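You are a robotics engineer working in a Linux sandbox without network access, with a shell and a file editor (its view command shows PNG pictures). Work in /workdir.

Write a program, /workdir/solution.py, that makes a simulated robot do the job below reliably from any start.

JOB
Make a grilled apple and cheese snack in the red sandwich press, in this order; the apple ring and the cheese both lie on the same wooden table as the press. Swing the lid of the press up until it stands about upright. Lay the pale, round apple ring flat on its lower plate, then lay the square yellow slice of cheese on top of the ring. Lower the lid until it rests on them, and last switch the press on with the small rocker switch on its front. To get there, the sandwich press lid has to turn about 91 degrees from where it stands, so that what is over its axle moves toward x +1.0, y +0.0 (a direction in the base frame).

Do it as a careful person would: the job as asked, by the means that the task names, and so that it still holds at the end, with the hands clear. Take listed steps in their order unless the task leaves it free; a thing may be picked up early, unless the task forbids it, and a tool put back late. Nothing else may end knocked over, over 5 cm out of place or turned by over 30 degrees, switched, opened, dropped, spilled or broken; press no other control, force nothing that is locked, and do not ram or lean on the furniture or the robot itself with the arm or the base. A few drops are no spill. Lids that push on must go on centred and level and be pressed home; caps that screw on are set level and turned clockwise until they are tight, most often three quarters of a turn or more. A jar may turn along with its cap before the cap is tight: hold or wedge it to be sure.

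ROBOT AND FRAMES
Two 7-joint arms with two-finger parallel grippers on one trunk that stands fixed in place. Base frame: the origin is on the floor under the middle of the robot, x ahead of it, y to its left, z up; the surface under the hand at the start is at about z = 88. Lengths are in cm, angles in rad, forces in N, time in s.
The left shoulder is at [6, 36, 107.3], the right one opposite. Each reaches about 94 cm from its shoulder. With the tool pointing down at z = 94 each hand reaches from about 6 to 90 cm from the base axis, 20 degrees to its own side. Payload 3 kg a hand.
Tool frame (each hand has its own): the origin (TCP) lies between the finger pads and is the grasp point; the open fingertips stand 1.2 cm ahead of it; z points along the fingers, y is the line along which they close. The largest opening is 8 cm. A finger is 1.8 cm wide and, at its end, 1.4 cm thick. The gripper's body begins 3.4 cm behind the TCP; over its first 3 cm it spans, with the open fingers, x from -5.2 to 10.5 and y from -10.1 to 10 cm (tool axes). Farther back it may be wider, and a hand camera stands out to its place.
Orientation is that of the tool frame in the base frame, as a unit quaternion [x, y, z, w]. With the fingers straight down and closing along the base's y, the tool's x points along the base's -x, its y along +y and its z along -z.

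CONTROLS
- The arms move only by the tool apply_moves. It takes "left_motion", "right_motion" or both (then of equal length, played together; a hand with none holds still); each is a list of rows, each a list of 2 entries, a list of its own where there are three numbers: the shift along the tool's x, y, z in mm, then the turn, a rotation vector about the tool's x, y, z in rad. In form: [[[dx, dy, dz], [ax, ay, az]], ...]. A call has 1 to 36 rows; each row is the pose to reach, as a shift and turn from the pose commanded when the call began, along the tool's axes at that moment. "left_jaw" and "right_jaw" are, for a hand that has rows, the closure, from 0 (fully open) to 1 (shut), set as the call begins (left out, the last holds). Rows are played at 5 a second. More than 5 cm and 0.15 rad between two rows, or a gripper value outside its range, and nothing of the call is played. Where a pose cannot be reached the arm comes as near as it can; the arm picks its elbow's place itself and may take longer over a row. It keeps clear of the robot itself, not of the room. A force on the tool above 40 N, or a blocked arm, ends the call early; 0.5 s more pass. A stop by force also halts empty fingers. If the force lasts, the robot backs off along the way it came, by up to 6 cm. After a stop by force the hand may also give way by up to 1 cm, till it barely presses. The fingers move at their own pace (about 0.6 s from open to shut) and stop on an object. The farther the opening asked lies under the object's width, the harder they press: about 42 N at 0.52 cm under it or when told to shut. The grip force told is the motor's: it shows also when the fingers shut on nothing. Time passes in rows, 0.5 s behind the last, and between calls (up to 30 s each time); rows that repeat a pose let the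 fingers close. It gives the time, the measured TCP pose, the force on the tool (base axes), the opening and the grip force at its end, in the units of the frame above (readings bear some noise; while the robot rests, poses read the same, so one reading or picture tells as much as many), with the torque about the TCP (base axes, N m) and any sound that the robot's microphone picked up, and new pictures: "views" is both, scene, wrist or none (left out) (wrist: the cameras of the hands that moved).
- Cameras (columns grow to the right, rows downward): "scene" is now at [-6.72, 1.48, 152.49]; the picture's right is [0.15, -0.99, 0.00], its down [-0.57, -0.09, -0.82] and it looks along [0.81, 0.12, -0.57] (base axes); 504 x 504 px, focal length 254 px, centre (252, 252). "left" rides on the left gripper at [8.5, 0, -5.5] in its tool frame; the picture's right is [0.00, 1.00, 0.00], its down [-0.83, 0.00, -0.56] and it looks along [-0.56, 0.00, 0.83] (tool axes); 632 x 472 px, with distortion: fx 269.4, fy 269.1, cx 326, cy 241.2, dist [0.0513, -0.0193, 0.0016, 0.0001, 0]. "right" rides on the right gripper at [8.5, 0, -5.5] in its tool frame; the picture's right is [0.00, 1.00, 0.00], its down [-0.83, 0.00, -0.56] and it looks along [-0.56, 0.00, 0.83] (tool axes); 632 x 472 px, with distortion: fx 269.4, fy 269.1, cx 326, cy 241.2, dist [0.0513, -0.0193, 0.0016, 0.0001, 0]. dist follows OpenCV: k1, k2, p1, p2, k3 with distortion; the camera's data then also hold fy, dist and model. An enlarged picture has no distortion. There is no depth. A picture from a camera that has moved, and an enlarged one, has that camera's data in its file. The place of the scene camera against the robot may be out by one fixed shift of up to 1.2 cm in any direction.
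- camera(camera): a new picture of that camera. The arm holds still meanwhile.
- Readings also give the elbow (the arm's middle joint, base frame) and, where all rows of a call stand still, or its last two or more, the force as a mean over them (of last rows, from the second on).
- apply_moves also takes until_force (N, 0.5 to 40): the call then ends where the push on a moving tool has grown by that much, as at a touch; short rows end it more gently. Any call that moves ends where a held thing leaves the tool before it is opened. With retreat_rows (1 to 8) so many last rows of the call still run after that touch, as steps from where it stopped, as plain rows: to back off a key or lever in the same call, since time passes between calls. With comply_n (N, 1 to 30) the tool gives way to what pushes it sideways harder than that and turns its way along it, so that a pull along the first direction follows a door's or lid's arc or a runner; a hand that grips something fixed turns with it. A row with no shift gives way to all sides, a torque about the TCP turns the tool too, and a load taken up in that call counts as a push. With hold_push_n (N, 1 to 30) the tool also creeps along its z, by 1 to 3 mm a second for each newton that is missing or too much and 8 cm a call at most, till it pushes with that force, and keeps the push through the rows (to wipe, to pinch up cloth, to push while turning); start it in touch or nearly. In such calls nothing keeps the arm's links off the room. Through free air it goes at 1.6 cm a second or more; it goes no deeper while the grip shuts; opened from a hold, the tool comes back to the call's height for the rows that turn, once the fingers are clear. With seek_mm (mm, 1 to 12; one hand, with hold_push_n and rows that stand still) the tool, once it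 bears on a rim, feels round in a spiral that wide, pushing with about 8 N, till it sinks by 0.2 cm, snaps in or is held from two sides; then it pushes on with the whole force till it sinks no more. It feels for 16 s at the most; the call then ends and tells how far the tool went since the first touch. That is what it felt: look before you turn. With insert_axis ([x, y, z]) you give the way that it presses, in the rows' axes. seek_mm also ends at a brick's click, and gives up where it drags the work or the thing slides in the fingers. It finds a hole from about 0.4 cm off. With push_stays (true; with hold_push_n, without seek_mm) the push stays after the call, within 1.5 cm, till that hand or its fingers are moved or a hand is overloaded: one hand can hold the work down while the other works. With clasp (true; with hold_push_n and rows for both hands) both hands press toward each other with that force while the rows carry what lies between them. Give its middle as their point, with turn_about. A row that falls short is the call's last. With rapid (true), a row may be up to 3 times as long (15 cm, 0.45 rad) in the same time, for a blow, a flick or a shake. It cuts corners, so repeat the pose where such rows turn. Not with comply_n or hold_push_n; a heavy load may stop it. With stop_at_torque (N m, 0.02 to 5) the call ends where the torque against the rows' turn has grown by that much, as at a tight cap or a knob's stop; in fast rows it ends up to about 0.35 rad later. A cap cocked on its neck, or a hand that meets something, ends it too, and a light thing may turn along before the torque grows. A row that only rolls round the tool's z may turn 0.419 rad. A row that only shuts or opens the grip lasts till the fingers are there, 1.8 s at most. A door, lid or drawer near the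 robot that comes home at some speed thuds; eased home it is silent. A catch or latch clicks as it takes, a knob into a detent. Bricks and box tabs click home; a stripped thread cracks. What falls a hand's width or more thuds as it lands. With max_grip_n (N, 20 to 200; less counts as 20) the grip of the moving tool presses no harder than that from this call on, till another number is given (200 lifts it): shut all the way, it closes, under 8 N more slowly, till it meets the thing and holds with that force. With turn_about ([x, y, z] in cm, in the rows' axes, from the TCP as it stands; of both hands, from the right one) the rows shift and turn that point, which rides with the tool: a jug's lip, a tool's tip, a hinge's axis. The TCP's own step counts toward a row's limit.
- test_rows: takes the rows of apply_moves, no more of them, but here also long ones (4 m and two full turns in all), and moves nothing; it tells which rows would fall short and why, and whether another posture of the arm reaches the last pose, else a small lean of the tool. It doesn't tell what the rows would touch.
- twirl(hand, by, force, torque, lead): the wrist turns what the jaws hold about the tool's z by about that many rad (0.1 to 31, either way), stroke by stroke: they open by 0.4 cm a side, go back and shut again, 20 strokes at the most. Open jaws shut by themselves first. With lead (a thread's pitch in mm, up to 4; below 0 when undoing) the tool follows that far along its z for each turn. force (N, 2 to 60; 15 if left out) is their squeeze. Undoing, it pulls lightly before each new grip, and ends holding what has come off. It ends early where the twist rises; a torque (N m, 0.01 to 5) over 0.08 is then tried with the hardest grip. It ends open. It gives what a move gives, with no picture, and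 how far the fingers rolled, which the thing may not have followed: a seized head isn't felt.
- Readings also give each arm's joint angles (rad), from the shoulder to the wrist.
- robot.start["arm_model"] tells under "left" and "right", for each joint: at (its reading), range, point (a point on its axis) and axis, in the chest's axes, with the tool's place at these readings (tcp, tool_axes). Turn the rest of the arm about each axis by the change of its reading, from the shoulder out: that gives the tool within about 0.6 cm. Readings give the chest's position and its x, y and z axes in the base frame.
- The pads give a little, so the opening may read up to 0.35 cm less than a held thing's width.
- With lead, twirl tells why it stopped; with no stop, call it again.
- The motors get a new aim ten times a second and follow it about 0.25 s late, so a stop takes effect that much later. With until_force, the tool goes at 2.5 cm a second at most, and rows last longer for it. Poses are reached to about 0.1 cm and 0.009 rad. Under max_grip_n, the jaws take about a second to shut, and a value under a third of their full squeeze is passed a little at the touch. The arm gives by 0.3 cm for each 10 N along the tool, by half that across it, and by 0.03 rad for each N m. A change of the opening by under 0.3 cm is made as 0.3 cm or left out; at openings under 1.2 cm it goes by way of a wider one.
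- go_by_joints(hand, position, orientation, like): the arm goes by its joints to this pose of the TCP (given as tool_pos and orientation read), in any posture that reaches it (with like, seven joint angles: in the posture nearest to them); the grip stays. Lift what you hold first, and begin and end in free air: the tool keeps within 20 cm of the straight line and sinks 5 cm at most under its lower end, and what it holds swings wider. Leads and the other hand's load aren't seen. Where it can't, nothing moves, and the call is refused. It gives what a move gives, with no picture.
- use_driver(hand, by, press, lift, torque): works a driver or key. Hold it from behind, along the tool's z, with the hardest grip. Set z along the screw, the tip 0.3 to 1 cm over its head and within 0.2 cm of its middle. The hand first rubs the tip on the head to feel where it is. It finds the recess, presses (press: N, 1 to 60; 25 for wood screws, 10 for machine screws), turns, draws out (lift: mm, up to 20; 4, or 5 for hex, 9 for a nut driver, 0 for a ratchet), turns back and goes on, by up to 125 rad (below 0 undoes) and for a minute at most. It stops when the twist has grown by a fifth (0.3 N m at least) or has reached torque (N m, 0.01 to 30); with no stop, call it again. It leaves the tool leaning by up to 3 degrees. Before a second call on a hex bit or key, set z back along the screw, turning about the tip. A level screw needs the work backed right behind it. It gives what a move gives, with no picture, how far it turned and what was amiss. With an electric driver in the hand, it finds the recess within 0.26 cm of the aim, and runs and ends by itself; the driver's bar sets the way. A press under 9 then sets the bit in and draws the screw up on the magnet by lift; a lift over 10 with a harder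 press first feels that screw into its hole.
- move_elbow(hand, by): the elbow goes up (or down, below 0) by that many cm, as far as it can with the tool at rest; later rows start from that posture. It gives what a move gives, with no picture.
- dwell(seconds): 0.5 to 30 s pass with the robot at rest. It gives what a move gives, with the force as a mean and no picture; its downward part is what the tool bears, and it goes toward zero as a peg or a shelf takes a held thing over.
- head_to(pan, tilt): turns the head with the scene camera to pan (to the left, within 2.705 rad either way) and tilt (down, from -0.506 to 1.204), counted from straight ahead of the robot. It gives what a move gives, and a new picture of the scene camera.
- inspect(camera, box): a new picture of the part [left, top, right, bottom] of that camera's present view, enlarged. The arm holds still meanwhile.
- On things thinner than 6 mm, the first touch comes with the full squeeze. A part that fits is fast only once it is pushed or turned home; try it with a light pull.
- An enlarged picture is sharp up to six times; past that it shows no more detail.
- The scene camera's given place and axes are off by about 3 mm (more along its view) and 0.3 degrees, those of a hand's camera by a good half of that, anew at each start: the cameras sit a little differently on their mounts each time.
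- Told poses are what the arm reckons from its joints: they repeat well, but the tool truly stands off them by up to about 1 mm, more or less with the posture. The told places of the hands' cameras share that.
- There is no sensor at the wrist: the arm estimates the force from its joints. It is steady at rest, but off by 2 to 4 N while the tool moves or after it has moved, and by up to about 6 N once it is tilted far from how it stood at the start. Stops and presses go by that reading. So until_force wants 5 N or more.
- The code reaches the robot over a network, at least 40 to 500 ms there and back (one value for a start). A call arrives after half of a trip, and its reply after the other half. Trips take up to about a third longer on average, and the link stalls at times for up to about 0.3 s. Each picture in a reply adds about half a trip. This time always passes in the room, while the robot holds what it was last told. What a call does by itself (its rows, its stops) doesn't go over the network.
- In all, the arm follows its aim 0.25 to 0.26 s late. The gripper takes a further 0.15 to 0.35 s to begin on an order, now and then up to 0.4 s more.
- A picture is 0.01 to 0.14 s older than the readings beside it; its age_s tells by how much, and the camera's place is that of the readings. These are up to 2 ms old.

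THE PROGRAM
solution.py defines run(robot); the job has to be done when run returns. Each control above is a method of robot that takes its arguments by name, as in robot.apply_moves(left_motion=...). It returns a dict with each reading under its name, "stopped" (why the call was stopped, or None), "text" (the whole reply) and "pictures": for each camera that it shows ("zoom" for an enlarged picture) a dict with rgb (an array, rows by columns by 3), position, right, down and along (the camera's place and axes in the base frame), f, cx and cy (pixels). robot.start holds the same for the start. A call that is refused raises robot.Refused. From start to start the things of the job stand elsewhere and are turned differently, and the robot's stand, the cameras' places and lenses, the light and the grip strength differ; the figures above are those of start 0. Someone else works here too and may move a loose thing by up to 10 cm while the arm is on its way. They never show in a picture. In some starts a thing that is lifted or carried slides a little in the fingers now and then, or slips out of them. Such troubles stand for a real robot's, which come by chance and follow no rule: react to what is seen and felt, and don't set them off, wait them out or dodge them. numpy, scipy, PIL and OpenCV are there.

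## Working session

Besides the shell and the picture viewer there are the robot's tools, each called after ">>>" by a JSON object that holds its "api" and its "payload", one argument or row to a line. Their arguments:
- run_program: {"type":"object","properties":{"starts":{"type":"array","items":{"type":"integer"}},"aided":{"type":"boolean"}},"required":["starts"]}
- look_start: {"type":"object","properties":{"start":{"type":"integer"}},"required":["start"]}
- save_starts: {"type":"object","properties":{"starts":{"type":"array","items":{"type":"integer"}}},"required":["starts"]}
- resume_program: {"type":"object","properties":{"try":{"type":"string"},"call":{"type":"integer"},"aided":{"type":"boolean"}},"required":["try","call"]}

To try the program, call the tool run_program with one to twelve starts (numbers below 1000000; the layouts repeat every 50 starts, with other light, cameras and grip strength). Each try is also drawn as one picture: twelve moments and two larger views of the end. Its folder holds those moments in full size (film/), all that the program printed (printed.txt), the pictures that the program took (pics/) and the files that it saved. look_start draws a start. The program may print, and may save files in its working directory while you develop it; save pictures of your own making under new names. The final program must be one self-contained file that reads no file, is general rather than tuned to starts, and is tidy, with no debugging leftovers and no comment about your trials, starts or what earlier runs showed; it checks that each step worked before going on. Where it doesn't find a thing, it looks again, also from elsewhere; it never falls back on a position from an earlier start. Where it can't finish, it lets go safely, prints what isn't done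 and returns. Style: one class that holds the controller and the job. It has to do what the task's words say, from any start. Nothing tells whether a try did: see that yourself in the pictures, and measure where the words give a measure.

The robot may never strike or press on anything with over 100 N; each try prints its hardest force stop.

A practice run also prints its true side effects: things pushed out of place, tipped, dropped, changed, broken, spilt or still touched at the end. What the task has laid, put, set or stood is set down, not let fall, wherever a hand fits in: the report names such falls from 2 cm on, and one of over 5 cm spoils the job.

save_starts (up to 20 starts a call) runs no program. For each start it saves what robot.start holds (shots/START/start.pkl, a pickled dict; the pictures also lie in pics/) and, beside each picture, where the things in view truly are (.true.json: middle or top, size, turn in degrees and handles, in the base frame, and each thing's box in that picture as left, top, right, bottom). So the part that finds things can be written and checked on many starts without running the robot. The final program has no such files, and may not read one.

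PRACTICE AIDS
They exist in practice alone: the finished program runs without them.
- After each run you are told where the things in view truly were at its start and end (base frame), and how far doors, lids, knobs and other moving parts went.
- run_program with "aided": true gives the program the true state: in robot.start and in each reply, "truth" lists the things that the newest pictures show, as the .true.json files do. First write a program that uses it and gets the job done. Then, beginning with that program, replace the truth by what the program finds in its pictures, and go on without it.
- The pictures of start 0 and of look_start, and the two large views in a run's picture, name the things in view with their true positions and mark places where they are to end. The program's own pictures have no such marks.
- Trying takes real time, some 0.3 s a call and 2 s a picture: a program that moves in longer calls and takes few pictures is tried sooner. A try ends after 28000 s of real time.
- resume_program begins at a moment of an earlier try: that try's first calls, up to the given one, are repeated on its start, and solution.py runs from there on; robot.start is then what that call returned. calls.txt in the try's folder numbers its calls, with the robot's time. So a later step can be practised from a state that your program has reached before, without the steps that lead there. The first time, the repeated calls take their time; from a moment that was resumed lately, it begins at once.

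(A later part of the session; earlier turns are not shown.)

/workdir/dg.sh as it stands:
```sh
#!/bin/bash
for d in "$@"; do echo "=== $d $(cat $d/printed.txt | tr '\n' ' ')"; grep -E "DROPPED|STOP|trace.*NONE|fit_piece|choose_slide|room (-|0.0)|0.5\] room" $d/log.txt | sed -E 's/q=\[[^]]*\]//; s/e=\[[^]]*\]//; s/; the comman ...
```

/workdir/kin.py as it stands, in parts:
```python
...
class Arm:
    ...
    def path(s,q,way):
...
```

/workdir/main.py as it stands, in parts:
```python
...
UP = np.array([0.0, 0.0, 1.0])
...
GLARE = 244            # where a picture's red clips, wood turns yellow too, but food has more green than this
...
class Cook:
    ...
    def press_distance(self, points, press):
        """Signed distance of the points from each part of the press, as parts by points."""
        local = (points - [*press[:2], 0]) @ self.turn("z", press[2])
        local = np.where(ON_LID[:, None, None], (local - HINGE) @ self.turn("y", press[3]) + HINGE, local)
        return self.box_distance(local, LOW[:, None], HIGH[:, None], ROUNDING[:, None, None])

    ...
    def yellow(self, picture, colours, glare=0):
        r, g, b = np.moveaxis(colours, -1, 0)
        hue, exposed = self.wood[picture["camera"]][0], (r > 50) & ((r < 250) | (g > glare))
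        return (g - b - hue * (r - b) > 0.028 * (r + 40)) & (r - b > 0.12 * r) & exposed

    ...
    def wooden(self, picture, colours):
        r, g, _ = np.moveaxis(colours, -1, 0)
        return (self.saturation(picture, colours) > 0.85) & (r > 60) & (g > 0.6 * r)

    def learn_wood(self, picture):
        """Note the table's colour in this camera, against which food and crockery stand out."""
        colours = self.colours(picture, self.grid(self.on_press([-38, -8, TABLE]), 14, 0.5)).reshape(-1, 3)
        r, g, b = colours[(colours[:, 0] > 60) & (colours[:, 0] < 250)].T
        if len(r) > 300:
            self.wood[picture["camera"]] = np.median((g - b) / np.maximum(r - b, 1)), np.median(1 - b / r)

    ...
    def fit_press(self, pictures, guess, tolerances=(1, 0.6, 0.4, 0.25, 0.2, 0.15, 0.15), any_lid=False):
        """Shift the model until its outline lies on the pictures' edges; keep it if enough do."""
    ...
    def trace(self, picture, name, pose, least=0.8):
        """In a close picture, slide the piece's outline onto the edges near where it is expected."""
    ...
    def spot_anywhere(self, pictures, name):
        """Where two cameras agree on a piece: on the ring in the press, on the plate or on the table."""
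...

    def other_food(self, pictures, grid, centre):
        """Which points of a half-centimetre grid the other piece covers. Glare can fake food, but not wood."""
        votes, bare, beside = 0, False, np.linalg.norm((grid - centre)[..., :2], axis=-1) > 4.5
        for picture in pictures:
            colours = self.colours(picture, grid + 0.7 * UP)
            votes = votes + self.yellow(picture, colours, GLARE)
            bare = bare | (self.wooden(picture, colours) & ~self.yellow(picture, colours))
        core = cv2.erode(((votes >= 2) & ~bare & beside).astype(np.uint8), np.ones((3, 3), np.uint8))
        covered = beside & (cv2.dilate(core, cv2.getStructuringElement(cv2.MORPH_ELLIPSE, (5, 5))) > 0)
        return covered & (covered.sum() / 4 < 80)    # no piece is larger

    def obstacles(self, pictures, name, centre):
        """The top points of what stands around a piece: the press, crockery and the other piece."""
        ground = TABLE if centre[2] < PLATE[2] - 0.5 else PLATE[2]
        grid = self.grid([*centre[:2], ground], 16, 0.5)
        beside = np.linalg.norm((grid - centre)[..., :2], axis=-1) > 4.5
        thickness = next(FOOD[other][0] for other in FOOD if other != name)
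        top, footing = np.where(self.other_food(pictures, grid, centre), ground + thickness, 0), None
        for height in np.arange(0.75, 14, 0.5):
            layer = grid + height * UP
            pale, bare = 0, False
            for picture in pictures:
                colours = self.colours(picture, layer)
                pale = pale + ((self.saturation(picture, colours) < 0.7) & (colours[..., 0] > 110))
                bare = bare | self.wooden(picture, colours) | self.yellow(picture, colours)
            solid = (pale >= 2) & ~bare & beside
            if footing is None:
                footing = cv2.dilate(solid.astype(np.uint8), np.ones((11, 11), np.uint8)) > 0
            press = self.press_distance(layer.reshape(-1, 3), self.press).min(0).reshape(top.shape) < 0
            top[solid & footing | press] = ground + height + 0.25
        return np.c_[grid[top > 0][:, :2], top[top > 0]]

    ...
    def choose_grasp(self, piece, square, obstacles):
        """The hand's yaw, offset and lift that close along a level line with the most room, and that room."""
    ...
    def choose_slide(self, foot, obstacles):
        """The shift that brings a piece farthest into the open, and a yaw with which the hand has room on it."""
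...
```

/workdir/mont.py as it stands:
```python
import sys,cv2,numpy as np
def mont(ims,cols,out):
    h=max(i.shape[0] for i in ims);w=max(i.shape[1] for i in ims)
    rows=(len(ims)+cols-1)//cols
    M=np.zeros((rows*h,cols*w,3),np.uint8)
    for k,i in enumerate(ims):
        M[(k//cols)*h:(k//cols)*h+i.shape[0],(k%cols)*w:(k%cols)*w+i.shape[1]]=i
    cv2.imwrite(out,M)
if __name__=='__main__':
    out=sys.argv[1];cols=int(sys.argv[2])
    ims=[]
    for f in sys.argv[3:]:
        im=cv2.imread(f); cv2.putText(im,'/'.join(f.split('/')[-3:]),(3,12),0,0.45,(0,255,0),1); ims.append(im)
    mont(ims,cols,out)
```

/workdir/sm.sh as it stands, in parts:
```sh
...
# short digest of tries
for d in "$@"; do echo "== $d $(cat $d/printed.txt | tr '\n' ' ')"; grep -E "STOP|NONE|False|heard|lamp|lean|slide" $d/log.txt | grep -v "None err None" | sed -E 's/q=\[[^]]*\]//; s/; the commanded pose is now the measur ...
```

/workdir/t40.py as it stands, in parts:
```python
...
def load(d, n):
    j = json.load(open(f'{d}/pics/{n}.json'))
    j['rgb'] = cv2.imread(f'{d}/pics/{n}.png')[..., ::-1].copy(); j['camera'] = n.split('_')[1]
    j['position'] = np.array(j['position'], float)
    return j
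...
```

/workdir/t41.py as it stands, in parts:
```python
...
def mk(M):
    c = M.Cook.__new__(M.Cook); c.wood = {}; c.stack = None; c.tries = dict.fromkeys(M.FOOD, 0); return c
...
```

>>> {"api": "run_program", "payload": {
  "starts": [1104,37,2082,2044,2093,2116,2049,2056],
  "aided": true
}}

```text
start 1104: the program ran to its end; ended at 211 s after 100 calls; force stops 0; side effects: none; picture: runs/047_start1104/film.png
truly, at the start (base frame, cm): sandwich press lid middle [60.3, 0.0, 97.3], turned to -0.0 degrees (shut 0.0, open 100.0); apple ring middle [23.7, 2.0, 88.3], turned -169.0 degrees; raclette cheese middle [40.7, -0.1, 88.4], turned -44.0 degrees; sandwich press switch middle [48.9, -11.0, 90.8], turned to -7.0 degrees (shut -7.0, open 7.0)
truly, at the end (base frame, cm): sandwich press lid middle [60.4, 0.0, 98.1], turned to 3.1 degrees (shut 0.0, open 100.0); sandwich press switch middle [48.9, -11.0, 90.7], turned to 7.0 degrees (shut -7.0, open 7.0); nut mill crank middle [56.6, -42.0, 102.5], turned to 0.0 degrees (shut 0.0, open 360.0); white egg middle [34.0, -23.0, 94.2], turned -91.0 degrees; white egg middle [27.0, -23.0, 94.2], turned -91.0 degrees; baking bowl middle [35.0, -42.0, 91.0], turned 144.0 degrees; chilled dough ball middle [35.6, 41.9, 89.6], turned -91.0 degrees; chilled dough ball middle [30.1, 41.9, 89.6], turned -91.0 degrees; wafer iron dial middle [49.8, 39.5, 92.2], turned to 0.0 degrees (shut 0.0, open 60.0); chilled dough ball middle [35.6, 47.7, 89.6], turned -91.0 degrees; egg cup middle [34.0, -23.0, 90.2], turned -90.0 degrees; chilled dough ball middle [30.1, 47.7, 89.6], turned -91.0 degrees; egg cup middle [27.0, -23.0, 90.2], turned -90.0 degrees; wafer iron lid middle [62.1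, 44.0, 98.5], turned to -0.0 degrees (shut 0.0, open 100.0); dough tray middle [33.0, 48.0, 89.0], turned -90.0 degrees; chilled dough ball middle [35.6, 53.5, 89.6], turned -91.0 degrees
truly, parts that move: sandwich press lid turns from 0 (shut) to 100 (open) degrees: -0 at the start, -0 to 100 on the way, 3.1 at the end; sandwich press switch turns from -7 (shut) to 7 (open) degrees: -7 at the start, -7 to 7 on the way, 7 at the end; wafer iron dial turns from 0 (shut) to 60 (open) degrees: 0 at the start, 0 to 0 on the way, 0 at the end; wafer iron lid turns from 0 (shut) to 100 (open) degrees: -0 at the start, -0 to -0 on the way, -0 at the end; nut mill crank turns from 0 (shut) to 360 (open) degrees: 0 at the start, 0 to 0 on the way, 0 at the end; top tin drawer slides from 0 (shut) to 410 (open) mm: 0 at the start, 0 to 0 on the way, 0 at the end; middle tin drawer slides from 0 (shut) to 410 (open) mm: 0 at the start, 0 to 0 on the way, 0 at the end
The snack is in the press and the press is on.

start 37: the program ran to its end; ended at 233 s after 100 calls; force stops 0; side effects: none; picture: runs/047_start37/film.png
truly, at the start (base frame, cm): sandwich press lid middle [70.3, 5.0, 97.3], turned to -0.0 degrees (shut 0.0, open 100.0); apple ring middle [49.1, 7.7, 88.3], turned -24.0 degrees; raclette cheese middle [34.4, 5.2, 88.4], turned 162.0 degrees; sandwich press switch middle [58.9, -6.0, 90.8], turned to -7.0 degrees (shut -7.0, open 7.0)
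truly, at the end (base frame, cm): sandwich press lid middle [70.5, 5.0, 98.1], turned to 3.2 degrees (shut 0.0, open 100.0); sandwich press switch middle [58.9, -6.0, 90.7], turned to 7.0 degrees (shut -7.0, open 7.0); white egg middle [37.0, -18.0, 94.2], turned -91.0 degrees; baking bowl middle [45.0, -37.0, 91.0], turned 144.0 degrees; white egg middle [44.0, -18.0, 94.2], turned -91.0 degrees; chilled dough ball middle [40.1, 46.9, 89.6], turned -91.0 degrees; nut mill crank middle [66.6, -37.0, 102.5], turned to 0.0 degrees (shut 0.0, open 360.0); chilled dough ball middle [45.6, 46.9, 89.6], turned -91.0 degrees; wafer plate middle [42.0, 23.0, 89.2], turned -90.0 degrees; chilled dough ball middle [40.1, 52.7, 89.6], turned -91.0 degrees; egg cup middle [37.0, -18.0, 90.2], turned -90.0 degrees
truly, parts that move: sandwich press lid turns from 0 (shut) to 100 (open) degrees: -0 at the start, -0 to 100 on the way, 3.2 at the end; sandwich press switch turns from -7 (shut) to 7 (open) degrees: -7 at the start, -7 to 7 on the way, 7 at the end; nut mill crank turns from 0 (shut) to 360 (open) degrees: 0 at the start, 0 to 0 on the way, 0 at the end; wafer iron dial turns from 0 (shut) to 60 (open) degrees: 0 at the start, 0 to 0 on the way, 0 at the end; top tin drawer slides from 0 (shut) to 410 (open) mm: 0 at the start, 0 to 0 on the way, 0 at the end; wafer iron lid turns from 0 (shut) to 100 (open) degrees: -0 at the start, -0 to -0 on the way, -0 at the end; middle tin drawer slides from 0 (shut) to 410 (open) mm: 0 at the start, 0 to 0 on the way, 0 at the end
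The snack is in the press and the press is on.

start 2082: the program ran to its end; ended at 243 s after 103 calls; force stops 0; side effects: none; picture: runs/047_start2082/film.png
truly, at the start (base frame, cm): sandwich press lid middle [60.3, 5.0, 97.3], turned to -0.0 degrees (shut 0.0, open 100.0); apple ring middle [43.2, -8.8, 88.3], turned 51.0 degrees; raclette cheese middle [37.8, 9.0, 88.4], turned 85.0 degrees; sandwich press switch middle [48.9, -6.0, 90.8], turned to -7.0 degrees (shut -7.0, open 7.0)
truly, at the end (base frame, cm): sandwich press lid middle [60.4, 5.0, 98.0], turned to 3.0 degrees (shut 0.0, open 100.0); sandwich press switch middle [48.9, -6.0, 90.7], turned to 7.0 degrees (shut -7.0, open 7.0); nut mill crank middle [56.6, -37.0, 102.5], turned to 0.0 degrees (shut 0.0, open 360.0); baking bowl middle [35.0, -37.0, 91.0], turned 144.0 degrees; white egg middle [34.0, -18.0, 94.2], turned -91.0 degrees; white egg middle [27.0, -18.0, 94.2], turned -91.0 degrees; wafer iron dial middle [49.8, 44.5, 92.2], turned to 0.0 degrees (shut 0.0, open 60.0); chilled dough ball middle [35.6, 46.9, 89.6], turned -91.0 degrees; chilled dough ball middle [30.1, 46.9, 89.6], turned -91.0 degrees; wafer plate middle [32.0, 23.0, 89.2], turned -90.0 degrees; chilled dough ball middle [35.6, 52.7, 89.6], turned -91.0 degrees; chilled dough ball middle [30.1, 52.7, 89.6], turned -91.0 degrees; wafer iron lid middle [62.1, 49.0, 98.5], turned to -0.0 degrees (shut 0.0, open 100.0); egg cup middle [34.0, -18.0, 90.2], turned -90.0 degrees; egg cup middle [27.0, -18.0, 90.2], turned -90.0 degrees
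truly, parts that move: sandwich press lid turns from 0 (shut) to 100 (open) degrees: -0 at the start, -0 to 100 on the way, 3 at the end; sandwich press switch turns from -7 (shut) to 7 (open) degrees: -7 at the start, -7 to 7 on the way, 7 at the end; wafer iron dial turns from 0 (shut) to 60 (open) degrees: 0 at the start, 0 to 0 on the way, 0 at the end; wafer iron lid turns from 0 (shut) to 100 (open) degrees: -0 at the start, -0 to -0 on the way, -0 at the end; nut mill crank turns from 0 (shut) to 360 (open) degrees: 0 at the start, 0 to 0 on the way, 0 at the end; top tin drawer slides from 0 (shut) to 410 (open) mm: 0 at the start, 0 to 0 on the way, 0 at the end; middle tin drawer slides from 0 (shut) to 410 (open) mm: 0 at the start, 0 to 0 on the way, 0 at the end
The snack is in the press and the press is on.

start 2044: the program ran to its end; ended at 220 s after 102 calls; force stops 0; side effects: none; picture: runs/047_start2044/film.png
truly, at the start (base frame, cm): sandwich press lid middle [60.3, 5.0, 97.3], turned to -0.0 degrees (shut 0.0, open 100.0); apple ring middle [39.2, -6.5, 88.3], turned -117.0 degrees; raclette cheese middle [25.7, 5.4, 88.4], turned -138.0 degrees; sandwich press switch middle [48.9, -6.0, 90.8], turned to -7.0 degrees (shut -7.0, open 7.0)
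truly, at the end (base frame, cm): sandwich press lid middle [60.4, 5.0, 98.1], turned to 3.2 degrees (shut 0.0, open 100.0); sandwich press switch middle [48.9, -6.0, 90.7], turned to 7.0 degrees (shut -7.0, open 7.0); nut mill crank middle [56.6, -37.0, 102.5], turned to 0.0 degrees (shut 0.0, open 360.0); baking bowl middle [35.0, -37.0, 91.0], turned 144.0 degrees; white egg middle [34.0, -18.0, 94.2], turned -91.0 degrees; white egg middle [27.0, -18.0, 94.2], turned -91.0 degrees; wafer iron dial middle [49.8, 44.5, 92.2], turned to 0.0 degrees (shut 0.0, open 60.0); chilled dough ball middle [35.6, 46.9, 89.6], turned -91.0 degrees; chilled dough ball middle [30.1, 46.9, 89.6], turned -91.0 degrees; wafer plate middle [32.0, 23.0, 89.2], turned -90.0 degrees; chilled dough ball middle [35.6, 52.7, 89.6], turned -91.0 degrees; chilled dough ball middle [30.1, 52.7, 89.6], turned -91.0 degrees; wafer iron lid middle [62.1, 49.0, 98.5], turned to -0.0 degrees (shut 0.0, open 100.0); egg cup middle [34.0, -18.0, 90.2], turned -90.0 degrees; egg cup middle [27.0, -18.0, 90.2], turned -90.0 degrees
truly, parts that move: sandwich press lid turns from 0 (shut) to 100 (open) degrees: -0 at the start, -0 to 100 on the way, 3.2 at the end; sandwich press switch turns from -7 (shut) to 7 (open) degrees: -7 at the start, -7 to 7 on the way, 7 at the end; wafer iron dial turns from 0 (shut) to 60 (open) degrees: 0 at the start, 0 to 0 on the way, 0 at the end; wafer iron lid turns from 0 (shut) to 100 (open) degrees: -0 at the start, -0 to -0 on the way, -0 at the end; nut mill crank turns from 0 (shut) to 360 (open) degrees: 0 at the start, 0 to 0 on the way, 0 at the end; top tin drawer slides from 0 (shut) to 410 (open) mm: 0 at the start, 0 to 0 on the way, 0 at the end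; middle tin drawer slides from 0 (shut) to 410 (open) mm: 0 at the start, 0 to 0 on the way, 0 at the end
The snack is in the press and the press is on.

start 2093: the program ran to its end; ended at 273 s after 120 calls; force stops 0; side effects: none; picture: runs/047_start2093/film.png
truly, at the start (base frame, cm): sandwich press lid middle [60.3, 5.0, 97.3], turned to -0.0 degrees (shut 0.0, open 100.0); apple ring middle [43.0, -19.8, 88.3], turned 169.0 degrees; raclette cheese middle [43.6, -0.8, 88.4], turned 126.0 degrees; sandwich press switch middle [48.9, -6.0, 90.8], turned to -7.0 degrees (shut -7.0, open 7.0); nut mill crank middle [56.6, -37.0, 102.5], turned to 0.0 degrees (shut 0.0, open 360.0)
truly, at the end (base frame, cm): sandwich press lid middle [60.4, 5.0, 98.1], turned to 3.2 degrees (shut 0.0, open 100.0); sandwich press switch middle [48.9, -6.0, 90.7], turned to 7.0 degrees (shut -7.0, open 7.0); nut mill crank middle [56.6, -37.0, 102.5], turned to 0.0 degrees (shut 0.0, open 360.0); baking bowl middle [35.0, -37.0, 91.0], turned 144.0 degrees; white egg middle [34.0, -18.0, 94.2], turned -91.0 degrees; white egg middle [27.0, -18.0, 94.2], turned -91.0 degrees; wafer iron dial middle [49.8, 44.5, 92.2], turned to 0.0 degrees (shut 0.0, open 60.0); chilled dough ball middle [35.6, 46.9, 89.6], turned -91.0 degrees; chilled dough ball middle [30.1, 46.9, 89.6], turned -91.0 degrees; wafer plate middle [32.0, 23.0, 89.2], turned -90.0 degrees; chilled dough ball middle [35.6, 52.7, 89.6], turned -91.0 degrees; chilled dough ball middle [30.1, 52.7, 89.6], turned -91.0 degrees; wafer iron lid middle [62.1, 49.0, 98.5], turned to -0.0 degrees (shut 0.0, open 100.0); egg cup middle [34.0, -18.0, 90.2], turned -90.0 degrees; egg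 cup middle [27.0, -18.0, 90.2], turned -90.0 degrees; dough tray middle [33.0, 53.0, 89.0], turned -90.0 degrees
truly, parts that move: sandwich press lid turns from 0 (shut) to 100 (open) degrees: -0 at the start, -0 to 100 on the way, 3.2 at the end; sandwich press switch turns from -7 (shut) to 7 (open) degrees: -7 at the start, -7 to 7 on the way, 7 at the end; nut mill crank turns from 0 (shut) to 360 (open) degrees: 0 at the start, 0 to 0 on the way, 0 at the end; wafer iron dial turns from 0 (shut) to 60 (open) degrees: 0 at the start, 0 to 0 on the way, 0 at the end; wafer iron lid turns from 0 (shut) to 100 (open) degrees: -0 at the start, -0 to -0 on the way, -0 at the end; top tin drawer slides from 0 (shut) to 410 (open) mm: 0 at the start, 0 to 0 on the way, 0 at the end; middle tin drawer slides from 0 (shut) to 410 (open) mm: 0 at the start, 0 to 0 on the way, 0 at the end
The snack is in the press and the press is on.

start 2116: the program ran to its end; ended at 267 s after 105 calls; force stops 0; side effects: none; picture: runs/047_start2116/film.png
truly, at the start (base frame, cm): sandwich press lid middle [65.3, 0.0, 97.3], turned to -0.0 degrees (shut 0.0, open 100.0); apple ring middle [42.4, -8.7, 88.3], turned 72.0 degrees; raclette cheese middle [44.4, 1.8, 88.4], turned 103.0 degrees; sandwich press switch middle [53.9, -11.0, 90.8], turned to -7.0 degrees (shut -7.0, open 7.0)
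truly, at the end (base frame, cm): sandwich press lid middle [65.5, 0.0, 98.1], turned to 3.3 degrees (shut 0.0, open 100.0); sandwich press switch middle [53.9, -11.0, 90.7], turned to 7.0 degrees (shut -7.0, open 7.0); white egg middle [32.0, -23.0, 94.2], turned -91.0 degrees; white egg middle [39.0, -23.0, 94.2], turned -91.0 degrees; nut mill crank middle [61.6, -42.0, 102.5], turned to 0.0 degrees (shut 0.0, open 360.0); baking bowl middle [40.0, -42.0, 91.0], turned 144.0 degrees; chilled dough ball middle [35.1, 41.9, 89.6], turned -91.0 degrees; chilled dough ball middle [40.6, 41.9, 89.6], turned -91.0 degrees; chilled dough ball middle [35.1, 47.7, 89.6], turned -91.0 degrees; chilled dough ball middle [40.6, 47.7, 89.6], turned -91.0 degrees; egg cup middle [32.0, -23.0, 90.2], turned -90.0 degrees; egg cup middle [39.0, -23.0, 90.2], turned -90.0 degrees; wafer iron dial middle [54.8, 39.5, 92.2], turned to 0.0 degrees (shut 0.0, open 60.0); dough tray middle [38.0, 48.0, 89.0], turned -90.0 degrees; chilled dough ball middle [35.1, 53.5, 89.6], turned -91.0 degrees; chilled dough ball middle [40.6, 53.5, 89.6], turned -91.0 degrees
truly, parts that move: sandwich press lid turns from 0 (shut) to 100 (open) degrees: -0 at the start, -0 to 100 on the way, 3.3 at the end; sandwich press switch turns from -7 (shut) to 7 (open) degrees: -7 at the start, -7 to 7 on the way, 7 at the end; wafer iron dial turns from 0 (shut) to 60 (open) degrees: 0 at the start, 0 to 0 on the way, 0 at the end; nut mill crank turns from 0 (shut) to 360 (open) degrees: 0 at the start, 0 to 0 on the way, 0 at the end; top tin drawer slides from 0 (shut) to 410 (open) mm: 0 at the start, 0 to 0 on the way, 0 at the end; middle tin drawer slides from 0 (shut) to 410 (open) mm: 0 at the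 start, 0 to 0 on the way, 0 at the end
The snack is in the press and the press is on.

start 2049: the program ran to its end; ended at 278 s after 104 calls; force stops 0; side effects: none; picture: runs/047_start2049/film.png
truly, at the start (base frame, cm): sandwich press lid middle [70.3, -5.0, 97.3], turned to -0.0 degrees (shut 0.0, open 100.0); apple ring middle [42.5, -17.2, 88.3], turned -174.0 degrees; raclette cheese middle [52.0, -7.3, 88.4], turned -118.0 degrees; sandwich press switch middle [58.9, -16.0, 90.8], turned to -7.0 degrees (shut -7.0, open 7.0)
truly, at the end (base frame, cm): sandwich press lid middle [70.5, -5.0, 98.1], turned to 3.2 degrees (shut 0.0, open 100.0); sandwich press switch middle [58.9, -16.0, 90.7], turned to 7.0 degrees (shut -7.0, open 7.0); white egg middle [37.0, -28.0, 94.2], turned -91.0 degrees; white egg middle [44.0, -28.0, 94.2], turned -91.0 degrees; chilled dough ball middle [40.1, 36.9, 89.6], turned -91.0 degrees; chilled dough ball middle [40.1, 42.7, 89.6], turned -91.0 degrees; egg cup middle [37.0, -28.0, 90.2], turned -90.0 degrees; chilled dough ball middle [45.6, 36.9, 89.6], turned -91.0 degrees; egg cup middle [44.0, -28.0, 90.2], turned -90.0 degrees; chilled dough ball middle [45.6, 42.7, 89.6], turned -91.0 degrees; baking bowl middle [45.0, -47.0, 91.0], turned 144.0 degrees; chilled dough ball middle [40.1, 48.5, 89.6], turned -91.0 degrees; dough tray middle [43.0, 43.0, 89.0], turned -90.0 degrees; chilled dough ball middle [45.6, 48.5, 89.6], turned -91.0 degrees; nut mill crank middle [66.6, -47.0, 102.5], turned to 0.0 degrees (shut 0.0, open 360.0)
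truly, parts that move: sandwich press lid turns from 0 (shut) to 100 (open) degrees: -0 at the start, -0 to 100 on the way, 3.2 at the end; sandwich press switch turns from -7 (shut) to 7 (open) degrees: -7 at the start, -7 to 7 on the way, 7 at the end; nut mill crank turns from 0 (shut) to 360 (open) degrees: 0 at the start, 0 to 0 on the way, 0 at the end; top tin drawer slides from 0 (shut) to 410 (open) mm: 0 at the start, 0 to 0 on the way, 0 at the end; middle tin drawer slides from 0 (shut) to 410 (open) mm: 0 at the start, 0 to 0 on the way, 0 at the end
The snack is in the press and the press is on.

start 2056: the program ran to its end; ended at 337 s after 148 calls; force stops 0; side effects: none; picture: runs/047_start2056/film.png
truly, at the start (base frame, cm): sandwich press lid middle [70.3, 5.0, 97.3], turned to -0.0 degrees (shut 0.0, open 100.0); apple ring middle [35.6, -9.3, 88.3], turned 167.0 degrees; raclette cheese middle [54.0, -4.2, 88.4], turned 108.0 degrees; sandwich press switch middle [58.9, -6.0, 90.8], turned to -7.0 degrees (shut -7.0, open 7.0)
truly, at the end (base frame, cm): sandwich press lid middle [70.4, 5.0, 98.1], turned to 3.2 degrees (shut 0.0, open 100.0); sandwich press switch middle [58.9, -6.0, 90.7], turned to 7.0 degrees (shut -7.0, open 7.0); white egg middle [37.0, -18.0, 94.2], turned -91.0 degrees; baking bowl middle [45.0, -37.0, 91.0], turned 144.0 degrees; white egg middle [44.0, -18.0, 94.2], turned -91.0 degrees; chilled dough ball middle [40.1, 46.9, 89.6], turned -91.0 degrees; nut mill crank middle [66.6, -37.0, 102.5], turned to 0.0 degrees (shut 0.0, open 360.0); chilled dough ball middle [45.6, 46.9, 89.6], turned -91.0 degrees; wafer plate middle [42.0, 23.0, 89.2], turned -90.0 degrees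; chilled dough ball middle [40.1, 52.7, 89.6], turned -91.0 degrees; egg cup middle [37.0, -18.0, 90.2], turned -90.0 degrees
truly, parts that move: sandwich press lid turns from 0 (shut) to 100 (open) degrees: -0 at the start, -0 to 100 on the way, 3.2 at the end; sandwich press switch turns from -7 (shut) to 7 (open) degrees: -7 at the start, -7 to 7 on the way, 7 at the end; nut mill crank turns from 0 (shut) to 360 (open) degrees: 0 at the start, 0 to 0 on the way, 0 at the end; wafer iron dial turns from 0 (shut) to 60 (open) degrees: 0 at the start, 0 to 0 on the way, 0 at the end; top tin drawer slides from 0 (shut) to 410 (open) mm: 0 at the start, 0 to 0 on the way, 0 at the end; wafer iron lid turns from 0 (shut) to 100 (open) degrees: -0 at the start, -0 to -0 on the way, -0 at the end; middle tin drawer slides from 0 (shut) to 410 (open) mm: 0 at the start, 0 to 0 on the way, 0 at the end
The snack is in the press and the press is on.
```

```bash
cd /workdir && cp main.py solution.py && for s in 2093 2056; do echo == $s; grep -E "trace|choose_|slide|fit_piece|STOP|NONE" runs/047_start$s/log.txt | sed -E 's/q=\[[^]]*\]//; s/; the commanded pose is now the measured one//; s/\([0-9.]+s\)//' | cut -c1-170; done; echo; for s in 1104 37 2082 2044 2116 2049; do echo $s $(grep -cE "NONE" runs/047_start$s/log.txt) $(grep -E "trace" runs/047_start$s/log.txt | grep -oE "err \[[^]]*\]" | tr -d ' ' | tr '\n' ' '); done
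```

```text
== 2093
   > spot apple ring scene r42 NONE true [43.0, -19.8, 88.3] 
   > choose_grasp [30.0, 0.0, 0.0] room 1.50 n=397 
   > trace apple ring left [42.93, -19.88, 88.0] moved [-0.1, -0.55] yaw 90 err [-0.07, -0.08, 0.0] tyaw 169.0 
   > choose_grasp [20.0, 0.0, 0.0] room 1.50 n=501 
   > trace apple ring left [42.88, -19.83, 88.0] moved [-0.05, 0.05] yaw 90 err [-0.12, -0.03, 0.0] tyaw 169.0 
   > trace apple ring left [61.11, 4.89, 93.8] moved [0.15, -0.15] yaw 45 err [0.01, 0.09, 0.0] tyaw 108.0 
   > choose_grasp [22.54, 0.0, 0.0] room 1.35 n=1105 
   > trace cheese left [43.52, -0.85, 88.0] moved [-0.05, -0.1] yaw 36 err [-0.08, -0.05, 0.05] tyaw 126.0 
   > choose_grasp [22.54, 0.0, 0.0] room 1.35 n=1044 
   > trace cheese left [43.47, -0.85, 88.0] moved [-0.05, 0.0] yaw 36 err [-0.13, -0.05, 0.05] tyaw 126.0 
#60 t=127 l n=17 [43.43, -0.77, 97.13] F[0.2, 0.5, 0.1] w=6.18 g=0.1  e=[14, 29, 138] STOP stopped in row 5 (left hand): the held thing left the tool 
   > trace cheese left NONE at [61.11, 4.89, 94.4] err [17.51, 5.59, 6.45] tyaw 119.0 
   > spot cheese right r42 NONE true [43.6, -0.7, 88.4] 
   > choose_grasp [21.61, 0.0, 0.0] room 1.48 n=1110 
   > trace cheese left [43.52, -0.71, 88.0] moved [-0.05, -0.05] yaw 29 err [-0.08, -0.01, 0.05] tyaw 119.0 
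   > choose_grasp [21.61, 0.0, 0.0] room 1.48 n=1103 
   > trace cheese left [43.42, -0.76, 88.0] moved [-0.1, -0.05] yaw 29 err [-0.18, -0.06, 0.05] tyaw 119.0 
   > trace cheese left [61.21, 4.94, 94.4] moved [0.1, 0.05] yaw 46 err [-0.09, 0.14, -0.05] tyaw 47.0 
   > spot apple ring left r42 NONE true [61.1, 4.8, 94.1] 
   > spot apple ring right r42 NONE true [61.1, 4.8, 94.1] 
   > spot apple ring scene r42 NONE true [61.1, 4.8, 94.1] 
== 2056
   > choose_grasp [-40.0, 0.0, 0.0] room 1.14 n=171 
   > trace apple ring left [35.39, -9.24, 88.0] moved [-0.15, 0.0] yaw 90 err [-0.21, 0.06, 0.0] tyaw 167.0 
   > choose_grasp [-40.0, 0.0, 0.0] room 1.32 n=160 
   > trace apple ring left [35.54, -9.34, 88.0] moved [0.15, -0.1] yaw 90 err [-0.06, -0.04, 0.0] tyaw 167.0 
   > trace apple ring left [70.88, 5.54, 93.8] moved [-0.15, 0.05] yaw 45 err [-0.12, 0.04, 0.0] tyaw 156.0 
   > choose_grasp [18.43, 0.0, 0.0] room 1.48 n=1016 
   > trace cheese left [53.93, -4.29, 88.0] moved [0.0, -0.2] yaw 18 err [-0.07, -0.09, 0.05] tyaw 108.0 
   > choose_grasp [18.43, 0.0, 0.0] room 1.48 n=1014 
   > trace cheese left [54.03, -4.24, 88.0] moved [0.1, 0.05] yaw 18 err [0.03, -0.04, 0.05] tyaw 108.0 
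#60 t=127 l n=17 [54.0, -4.25, 96.72] F[1.8, 0.1, -3.2] w=5.48 g=0.0  e=[19, 24, 134] STOP stopped in row 5 (left hand): the held thing left the tool 
   > trace cheese left NONE at [70.88, 5.54, 94.4] err [16.88, 9.84, 6.45] tyaw 109.0 
   > choose_grasp [20.85, 0.0, 0.0] room 1.45 n=1012 
   > trace cheese left [53.91, -4.35, 88.0] moved [-0.15, -0.3] yaw 18 err [-0.09, -0.05, 0.05] tyaw 109.0 
   > choose_grasp [17.85, 0.0, 0.0] room 1.47 n=1014 
   > trace cheese left [54.06, -4.3, 88.0] moved [0.15, 0.05] yaw 18 err [0.06, 0.0, 0.05] tyaw 109.0 
#78 t=168 l n=17 [68.54, 4.12, 97.92] F[-0.1, 0.4, -0.2] w=4.51 g=0.1  e=[27, 26, 130] STOP stopped in row 14 (left hand): the held thing left the tool 
   > trace cheese left NONE at [70.88, 5.54, 94.4] err [4.78, 2.84, 0.15] tyaw 63.0 
   > spot apple ring left r42 NONE true [71.0, 5.4, 94.1] 
   > spot apple ring right r42 NONE true [71.0, 5.4, 94.1] 
   > spot apple ring scene r42 NONE true [71.0, 5.4, 94.1] 
   > fit_piece cheese share 0.0 [65.72, 2.71, 95.0] normal [-0.08, -0.06, 0.99] true [66.1, 2.7, 94.7] 
   > choose_grasp [62.37, 0.0, 0.0] room 1.46 n=123 
   > trace cheese left [66.06, 2.43, 94.55] moved [0.3, -0.3] yaw -27 err [-0.08, -0.29, 0.3] tyaw 63.0 
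   > choose_grasp [63.37, 0.0, 0.0] room 1.50 n=46 
   > trace cheese left [66.11, 2.48, 94.55] moved [0.05, 0.05] yaw -29 err [-0.03, -0.24, 0.3] tyaw 63.0 
#106 t=230 l n=8 [70.87, 5.62, 96.17] F[1.2, 0.1, 1.0] w=6.45 g=18.2  e=[30, 27, 128] STOP stopped in row 7 (left hand): the force on the tool changed by as much as was a
   > trace cheese left [70.93, 5.49, 94.4] moved [0.05, -0.05] yaw 44 err [-0.17, 0.09, -0.05] tyaw -46.0 
   > spot apple ring left r42 NONE true [71.1, 5.5, 94.1] 
   > spot apple ring right r42 NONE true [71.1, 5.5, 94.1] 
   > spot apple ring scene r42 NONE true [71.1, 5.5, 94.1] 

1104 5 err[-0.18,0.11,0.0] err[-0.03,0.11,0.0] err[-0.01,0.15,0.0] err[-0.05,0.15,0.05] err[-0.05,0.15,0.05] err[-0.01,0.15,-0.05]
37 3 err[-0.03,-0.04,0.0] err[0.07,-0.04,0.0] err[0.13,-0.09,0.0] err[0.11,-0.02,0.05] err[-0.04,-0.02,0.05] err[0.03,-0.04,-0.05]
2082 3 err[-0.15,0.02,0.0] err[-0.15,0.07,0.0] err[-0.09,0.13,0.0] err[-0.04,-0.06,0.05] err[-0.04,-0.16,0.05] err[-0.09,0.23,-0.05]
2044 4 err[-0.2,-0.1,-0.0] err[0.05,-0.05,-0.0] err[-0.11,0.03,-0.0] err[-0.12,-0.23,0.05] err[-0.02,-0.13,0.05] err[-0.16,0.18,-0.05]
2116 3 err[0.22,0.14,0.0] err[0.27,0.19,0.0] err[0.33,0.09,0.0] err[0.13,0.17,0.05] err[-0.07,-0.03,0.05] err[0.23,0.09,-0.05]
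2049 4 err[-0.19,0.14,0.0] err[-0.24,0.24,0.0] err[-0.22,-0.23,0.0] err[-0.26,0.07,0.05] err[-0.41,0.17,0.05] err[-0.22,-0.23,-0.05]
```

```bash
cd /workdir && cat > t42.py <<'EOF'
# old vs new grasp choice wherever the two pieces lay close together in stored tries
import sys, glob, os, pickle, numpy as np, cv2, main, main_v9
from multiprocessing import Pool
from t40 import load
from t41 import mk
def one(d):
    out = []
    try: log = pickle.load(open(d + '/log.pkl', 'rb'))
    except Exception: return out
    cams = [int(l.split()[0]) for l in open(d + '/calls.txt') if l.split()[-1] == 'camera']
    names = [n for n in sorted((os.path.basename(p)[:-4] for p in glob.glob(d + '/pics/*.png')), key=lambda n: int(n.split('_')[0])) if not n.startswith('000')]
    if len(cams) != len(names): return out
    name_of = dict(zip(cams, names))
    press, wood, fresh = None, None, False
    for e in log:
        if e[0] == 'fit' and e[2] is not None and len(e[1]) == 2: press, fresh = np.array(e[2]), True
        if e[0] == 'spot': wood = e[6]
        if e[0] == 'trace' and fresh and wood and e[1] in name_of:
            fresh = False
            i = names.index(name_of[e[1]])
            k = max((j for j in range(i) if names[j].endswith('scene')), default=None)
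            if k is None: continue
            pics = [load(d, n) for n in names[k-2:k+1] + [names[i]]]
            res = []
            for M in (main_v9, main):
                c = mk(M); c.press, c.wood = press, wood
                piece = c.trace(pics[3], e[2], e[3])
                if not piece: break
                ground = 88 if piece[0][2] < 93.3 else 93.8
                grid = c.grid([*piece[0][:2], ground], 16, 0.5)
                m = c.other_food(pics, grid, piece[0])
                near = np.linalg.norm((grid - piece[0])[..., :2], axis=-1) < 6.5
                res.append((int((m & near).sum()), np.round(c.choose_grasp(piece, e[2] == 'cheese', c.obstacles(pics, e[2], piece[0])), 1).tolist()))
            if len(res) == 2 and max(res[0][0], res[1][0]) > 22: out.append((d[5:], names[i], e[2], round(piece[0][2], 1), *res))
    return out
if __name__ == '__main__':
    with Pool(4) as P:
        for r in P.map(one, sys.argv[1:]):
            for l in r: print(*l)
EOF
timeout 560 python t42.py runs/026_* runs/03[1-8]_* runs/047_* 2>&1 | tail -50
```

```text
034_start12 079_left apple ring 88.8 (61, [20.0, 0.0, 0.0, 1.0]) (54, [0.0, 0.0, 0.0, 1.4])
034_start7 073_right apple ring 88.6 (54, [-10.0, 0.0, 0.0, 0.5]) (53, [-10.0, 0.0, 0.0, 0.5])
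034_start7 126_right cheese 90.5 (50, [0.0, 0.0, 0.0, 0.8]) (0, [0.0, 0.0, 0.0, 0.8])
037_start12 225_left cheese 90.7 (49, [-0.7, 0.0, 0.0, 1.3]) (17, [-0.7, 0.0, 0.0, 1.3])
037_start21 260_right cheese 93.3 (69, [-3.0, 0.0, 0.0, -0.6]) (69, [-3.0, 0.0, 0.0, 1.3])
037_start21 289_right cheese 94.3 (49, [-1.3, 0.0, 0.0, 1.5]) (34, [-1.3, 0.0, 0.0, 1.5])
037_start21 333_right cheese 94.1 (101, [-1.2, 0.0, 0.5, 0.1]) (51, [88.5, 0.0, 0.0, 1.3])
037_start21 361_left cheese 94.1 (106, [-1.5, 0.0, 0.5, 0.1]) (67, [88.0, 0.0, 0.0, 1.3])
037_start21 389_left cheese 94.1 (109, [-2.7, 0.0, 0.5, 0.0]) (69, [74.0, 1.0, 0.0, 1.3])
037_start21 417_left cheese 88.2 (43, [65.2, 0.0, 0.5, -0.1]) (0, [-107.8, 1.0, 0.0, 1.5])
038_start151 240_left cheese 90.7 (59, [16.3, 1.0, 0.0, 1.3]) (33, [16.3, 1.0, 0.0, 1.3])
038_start151 272_left cheese 90.6 (55, [16.3, 0.0, 0.0, 0.6]) (33, [16.3, 0.0, 0.0, 0.6])
038_start151 319_left cheese 94.2 (71, [-7.7, 1.0, 0.0, 0.5]) (51, [74.9, 0.0, 0.0, 1.4])
038_start151 349_left cheese 94.3 (94, [-69.2, 0.0, 0.5, 0.2]) (36, [-69.2, 0.0, 0.0, 1.4])
038_start151 366_left cheese 94.4 (37, [19.8, 1.0, 0.0, 1.5]) (0, [19.8, 0.0, 0.0, 1.5])
038_start21 151_right cheese 94.0 (78, [24.7, 0.0, 0.5, -0.0]) (34, [24.7, 0.0, 0.0, 1.5])
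038_start21 183_right cheese 94.2 (82, [-15.3, 0.0, 0.0, 0.5]) (38, [-8.3, 0.0, 0.0, 1.5])
038_start21 201_right cheese 94.4 (83, [-38.7, 0.0, 0.0, 0.1]) (49, [51.3, 1.0, 0.0, 1.3])
038_start29 198_right cheese 94.0 (65, [45.2, 0.0, 0.0, 1.2]) (38, [45.2, 0.0, 0.0, 1.5])
038_start29 230_right cheese 94.5 (99, [-60.5, 0.0, 0.0, 0.1]) (66, [-60.5, 1.8, 0.0, 1.5])
038_start29 248_right cheese 94.4 (42, [11.0, 1.0, 0.0, 1.5]) (16, [11.0, 0.0, 0.0, 1.5])
038_start3 153_right cheese 94.4 (76, [34.9, 0.0, 0.0, 1.0]) (55, [34.9, 0.0, 0.0, 1.5])
038_start3 181_right cheese 94.7 (94, [-0.3, 0.0, 0.5, 0.6]) (75, [-89.7, 0.0, 0.0, 1.1])
038_start3 199_right cheese 94.4 (46, [-13.0, 0.0, 0.0, 0.1]) (15, [-13.0, 0.0, 0.0, 1.5])
038_start37 143_left cheese 94.1 (80, [-1.9, 0.0, 0.0, 1.4]) (69, [-1.9, 0.0, 0.0, 1.5])
038_start37 171_left cheese 94.0 (91, [66.7, 0.0, 0.5, -0.1]) (50, [53.7, 1.0, 0.0, 1.5])
038_start37 192_left cheese 94.0 (91, [66.7, 0.0, 0.5, -0.0]) (36, [66.7, 0.0, 0.0, 1.5])
038_start37 213_left cheese 94.0 (102, [65.7, 0.0, 0.5, -0.1]) (70, [-10.7, 1.8, 0.0, 1.4])
038_start44 177_left cheese 94.1 (67, [18.5, 0.0, 0.0, 1.4]) (47, [18.5, 0.0, 0.0, 1.5])
038_start44 205_left cheese 94.1 (67, [16.8, 0.0, 0.0, 1.4]) (43, [23.8, 0.0, 0.0, 1.5])
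038_start44 223_left cheese 94.4 (35, [30.3, 1.0, 0.0, 1.5]) (0, [30.3, 0.0, 0.0, 1.5])
047_start1104 062_left cheese 88.0 (126, [-44.0, 0.0, 0.0, -0.4]) (0, [-44.0, 0.0, 0.0, 1.2])
047_start2056 121_left cheese 94.5 (73, [63.4, 0.0, 0.5, 0.5]) (32, [63.4, 0.0, 0.0, 1.5])
```

```bash
cd /workdir && python - <<'EOF'
s = open('main.py').read()
old = s[s.index('    def other_food(self'):s.index('    def obstacles(self')]
new = '''    def other_food(self, pictures, grid, centre):
        """Which points of a half-centimetre grid the other piece covers. Glare can fake food, but not wood."""
        votes, possible = 0, np.linalg.norm((grid - centre)[..., :2], axis=-1) > 4.5
        for picture in pictures:
            colours = self.colours(picture, grid + 0.7 * UP)
            votes = votes + self.yellow(picture, colours, GLARE)
            wood = self.wooden(picture, colours) & ~self.yellow(picture, colours)
            possible &= cv2.erode(wood.astype(np.uint8), np.ones((3, 3), np.uint8)) == 0
        covered = possible & (votes >= 2)
        return covered & (covered.sum() / 4 < 80)    # no piece is larger

'''
s = s.replace(old, new)
open('main.py','w').write(s)
EOF
python t41.py runs/039_* runs/040_* runs/027_* runs/047_* > t41.txt; sed -n '1p;3p;7p;15p;26,27p;32p;37,44p' t41.txt; timeout 500 python t42.py runs/026_* runs/03[1-8]_* runs/047_* > t42.txt 2>&1; wc -l t42.txt; python - <<'EOF'
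import re
for l in open('/workdir/t42.txt'):
    a,b=re.findall(r'\((\d+), (\[[^]]*\])\)',l)
    if a[1]!=b[1] or abs(int(a[0])-int(b[0]))>8: print(l.strip())
EOF
```

```text
039_start47 dist 19.2  38/  0/ 0  35/  0/ 0  29/  2/10  28/  1/ 6 G [133, 193, 147]
039_start49 dist 13.7  55/  0/ 0  54/  0/ 0  33/  5/23  32/  4/18 G [184, 163, 135]
039_start516 dist 11.0  53/  0/ 0  50/  0/ 0  31/  1/ 6  28/  0/ 2 G [159, 162, 163]
040_start1104 dist 17.5  25/ 72/32  19/  0/ 0  19/118/59  15/  4/18 G [249, 187, 124]
027_start36 dist 12.0  53/  0/ 0  53/  0/ 0  30/  4/18  30/  2/11 G [196, 164, 150]
027_start37 dist 15.2  33/  0/ 0  33/  0/ 0  24/  2/ 8  23/  1/ 6 G [220, 162, 166]
027_start42 dist 13.2  54/ 43/ 7  53/  4/ 0  31/ 50/44  31/  9/32 G [231, 196, 165]
047_start1104 dist 17.6  26/ 71/13  17/  2/ 0  16/177/61  15/ 13/16 G [250, 187, 124]
047_start2044 dist 18.3  48/  0/ 0  46/  0/ 0  29/  3/15  23/  2/ 8 G [193, 216, 161]
047_start2049 dist 13.8  57/  0/ 0  54/  0/ 0  34/  2/ 9  30/  1/ 6 G [192, 166, 125]
047_start2056 dist 19.2   9/  0/ 0   3/  0/ 0   3/  1/ 7   3/  1/ 5 G [145, 163, 170]
047_start2082 dist 19.2  14/  0/ 0  14/  0/ 0   3/  1/ 6   3/  1/ 6 G [213, 139, 158]
047_start2093 dist 18.4  10/  8/ 0  10/  6/ 0   2/  4/11   0/  3/11 G [188, 206, 171]
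047_start2116 dist 11.3  53/  0/ 0  52/  0/ 0  34/  1/ 7  33/  1/ 5 G [179, 152, 170]
047_start37 dist 15.0  33/  0/ 0  33/  0/ 0  24/  0/ 2  24/  0/ 2 G [185, 185, 167]
33 t42.txt
037_start21 417_left cheese 88.2 (43, [65.2, 0.0, 0.5, -0.1]) (34, [65.2, 0.0, 0.5, -0.1])
047_start1104 062_left cheese 88.0 (126, [-44.0, 0.0, 0.0, -0.4]) (7, [-44.0, 0.0, 0.0, 1.2])
```

```bash
cd /workdir && cat > t43.py <<'EOF'
import sys, glob, os, numpy as np, main, main_v9
from t40 import load
from t41 import mk
for d, press in (('runs/040_start1104', [74.4, 0, 0, 100]), ('runs/047_start1104', [74.4, 0, 0, 100]), ('runs/027_start42', None), ('runs/027_start37', [84.4, 5, 0, 100]), ('runs/047_start2044', [74.4, 5, 0, 100])):
    names = sorted(os.path.basename(p)[:-4] for p in glob.glob(d + '/pics/*.png'))
    c, o = mk(main), mk(main_v9)
    if press is None:
        c.press = None
        c.robot = None
        for px in (74.4, 79.4, 84.4):
            for py in (-5, 0, 5, 10):
                if c.press is None: c.fit_press([load(d, '001_left'), load(d, '002_right')], [px, py, 0, 0])
        press = [*c.press[:3], 100]
    c.press = o.press = np.array(press, float); o.wood = c.wood
    res = []
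    for k, n in enumerate(names):
        if not n.endswith('scene') or k < 12 or k + 2 >= len(names): continue
        pics = [load(d, m) for m in names[k-2:k+1]]
        for p in pics: c.learn_wood(p)
        for name in main.FOOD:
            piece = c.spot_anywhere(pics, name)
            if not piece or piece[0][2] > 90: continue
            for m in names[k+1:k+8]:
                if m.endswith('scene'): break
                close = load(d, m)
                if not 104 < close['position'][2] < 107 or np.linalg.norm(close['position'][:2] - piece[0][:2]) > 12: continue
                seen = c.trace(close, name, piece)
                if seen:
                    res.append((m[:3], name[0], *[round(float(x.choose_grasp(seen, name == 'cheese', x.obstacles(pics + [close], name, seen[0]))[3]), 1) for x in (o, c)])); break
    print(d, res)
EOF
python t43.py; awk 'length>120' main.py; python -m pyflakes main.py 2>/dev/null; cp main.py solution.py; cp main.py main_v10.py
```

```text
runs/040_start1104 [('037', 'a', 1.5, 1.5), ('062', 'c', -0.4, 1.2), ('184', 'c', -0.9, -0.9), ('200', 'c', -0.9, -0.9), ('242', 'c', -0.4, 0.7), ('258', 'c', -0.7, -0.7), ('276', 'c', -0.4, 1.4), ('320', 'c', -0.7, -0.7)]
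runs/047_start1104 [('037', 'a', 1.5, 1.5), ('062', 'c', -0.4, 1.4)]
runs/027_start42 [('035', 'a', 1.3, 1.3), ('082', 'c', 1.5, 1.5)]
runs/027_start37 [('034', 'a', 1.5, 1.5), ('105', 'c', 1.5, 1.5), ('138', 'c', 1.1, 1.5), ('169', 'c', 0.7, 0.7), ('201', 'c', -0.1, -0.1), ('254', 'c', 0.2, 0.2), ('283', 'c', 1.5, 1.5), ('313', 'c', 1.4, 1.4), ('342', 'c', 1.5, 1.5), ('357', 'c', 0.8, 1.5)]
runs/047_start2044 [('040', 'a', 1.5, 1.5), ('067', 'c', 1.5, 1.5)]
```

```bash
cd /workdir && cat > t44.py <<'EOF'
import numpy as np, main
from t40 import load
from t41 import mk
d = 'runs/040_start1104'
c = mk(main); c.press = np.array([74.4, 0, 0, 100.])
for far, close in ((179, '184_left'), (195, '200_left'), (253, '258_left'), (289, '320_left')):
    pics = [load(d, f'{far+i}_{n}') for i, n in enumerate(('left', 'right', 'scene'))]
    for p in pics: c.learn_wood(p)
    piece = c.spot_anywhere(pics, 'cheese'); cl = load(d, close); seen = c.trace(cl, 'cheese', piece)
    ob = c.obstacles(pics + [cl], 'cheese', seen[0])
    isp = c.press_distance(ob - [0, 0, 0.25], c.press).min(0) < 0
    print(close, seen[0].round(1), 'room all', round(c.choose_grasp(seen, True, ob)[3], 1), 'press only', round(c.choose_grasp(seen, True, ob[isp])[3], 1), 'slide', np.round(c.choose_slide(seen[0], ob)[0], 1))
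EOF
python t44.py
```

```text
Traceback (most recent call last):
  File "/workdir/t44.py", line 9, in <module>
    piece = c.spot_anywhere(pics, 'cheese'); cl = load(d, close); seen = c.trace(cl, 'cheese', piece)
  File "/workdir/main.py", line 455, in spot_anywhere
    for one, other in combinations(found, 2):
                      ~~~~~~~~~~~~^^^^^^^^^^
  File "/workdir/main.py", line 454, in <genexpr>
    found = filter(None, (self.spot(picture, name, centre, radius) for picture in pictures))
                          ~~~~~~~~~^^^^^^^^^^^^^^^^^^^^^^^^^^^^^^^
  File "/workdir/main.py", line 372, in spot
    mask = self.yellow(picture, top, glare) & (self.yellow(picture, bottom, glare) | (not square))
           ~~~~~~~~~~~^^^^^^^^^^^^^^^^^^^^^
  File "/workdir/main.py", line 239, in yellow
    hue, exposed = self.wood[picture["camera"]][0], (r > 50) & ((r < 250) | (g > glare))
                   ~~~~~~~~~^^^^^^^^^^^^^^^^^^^
KeyError: 'left'
```

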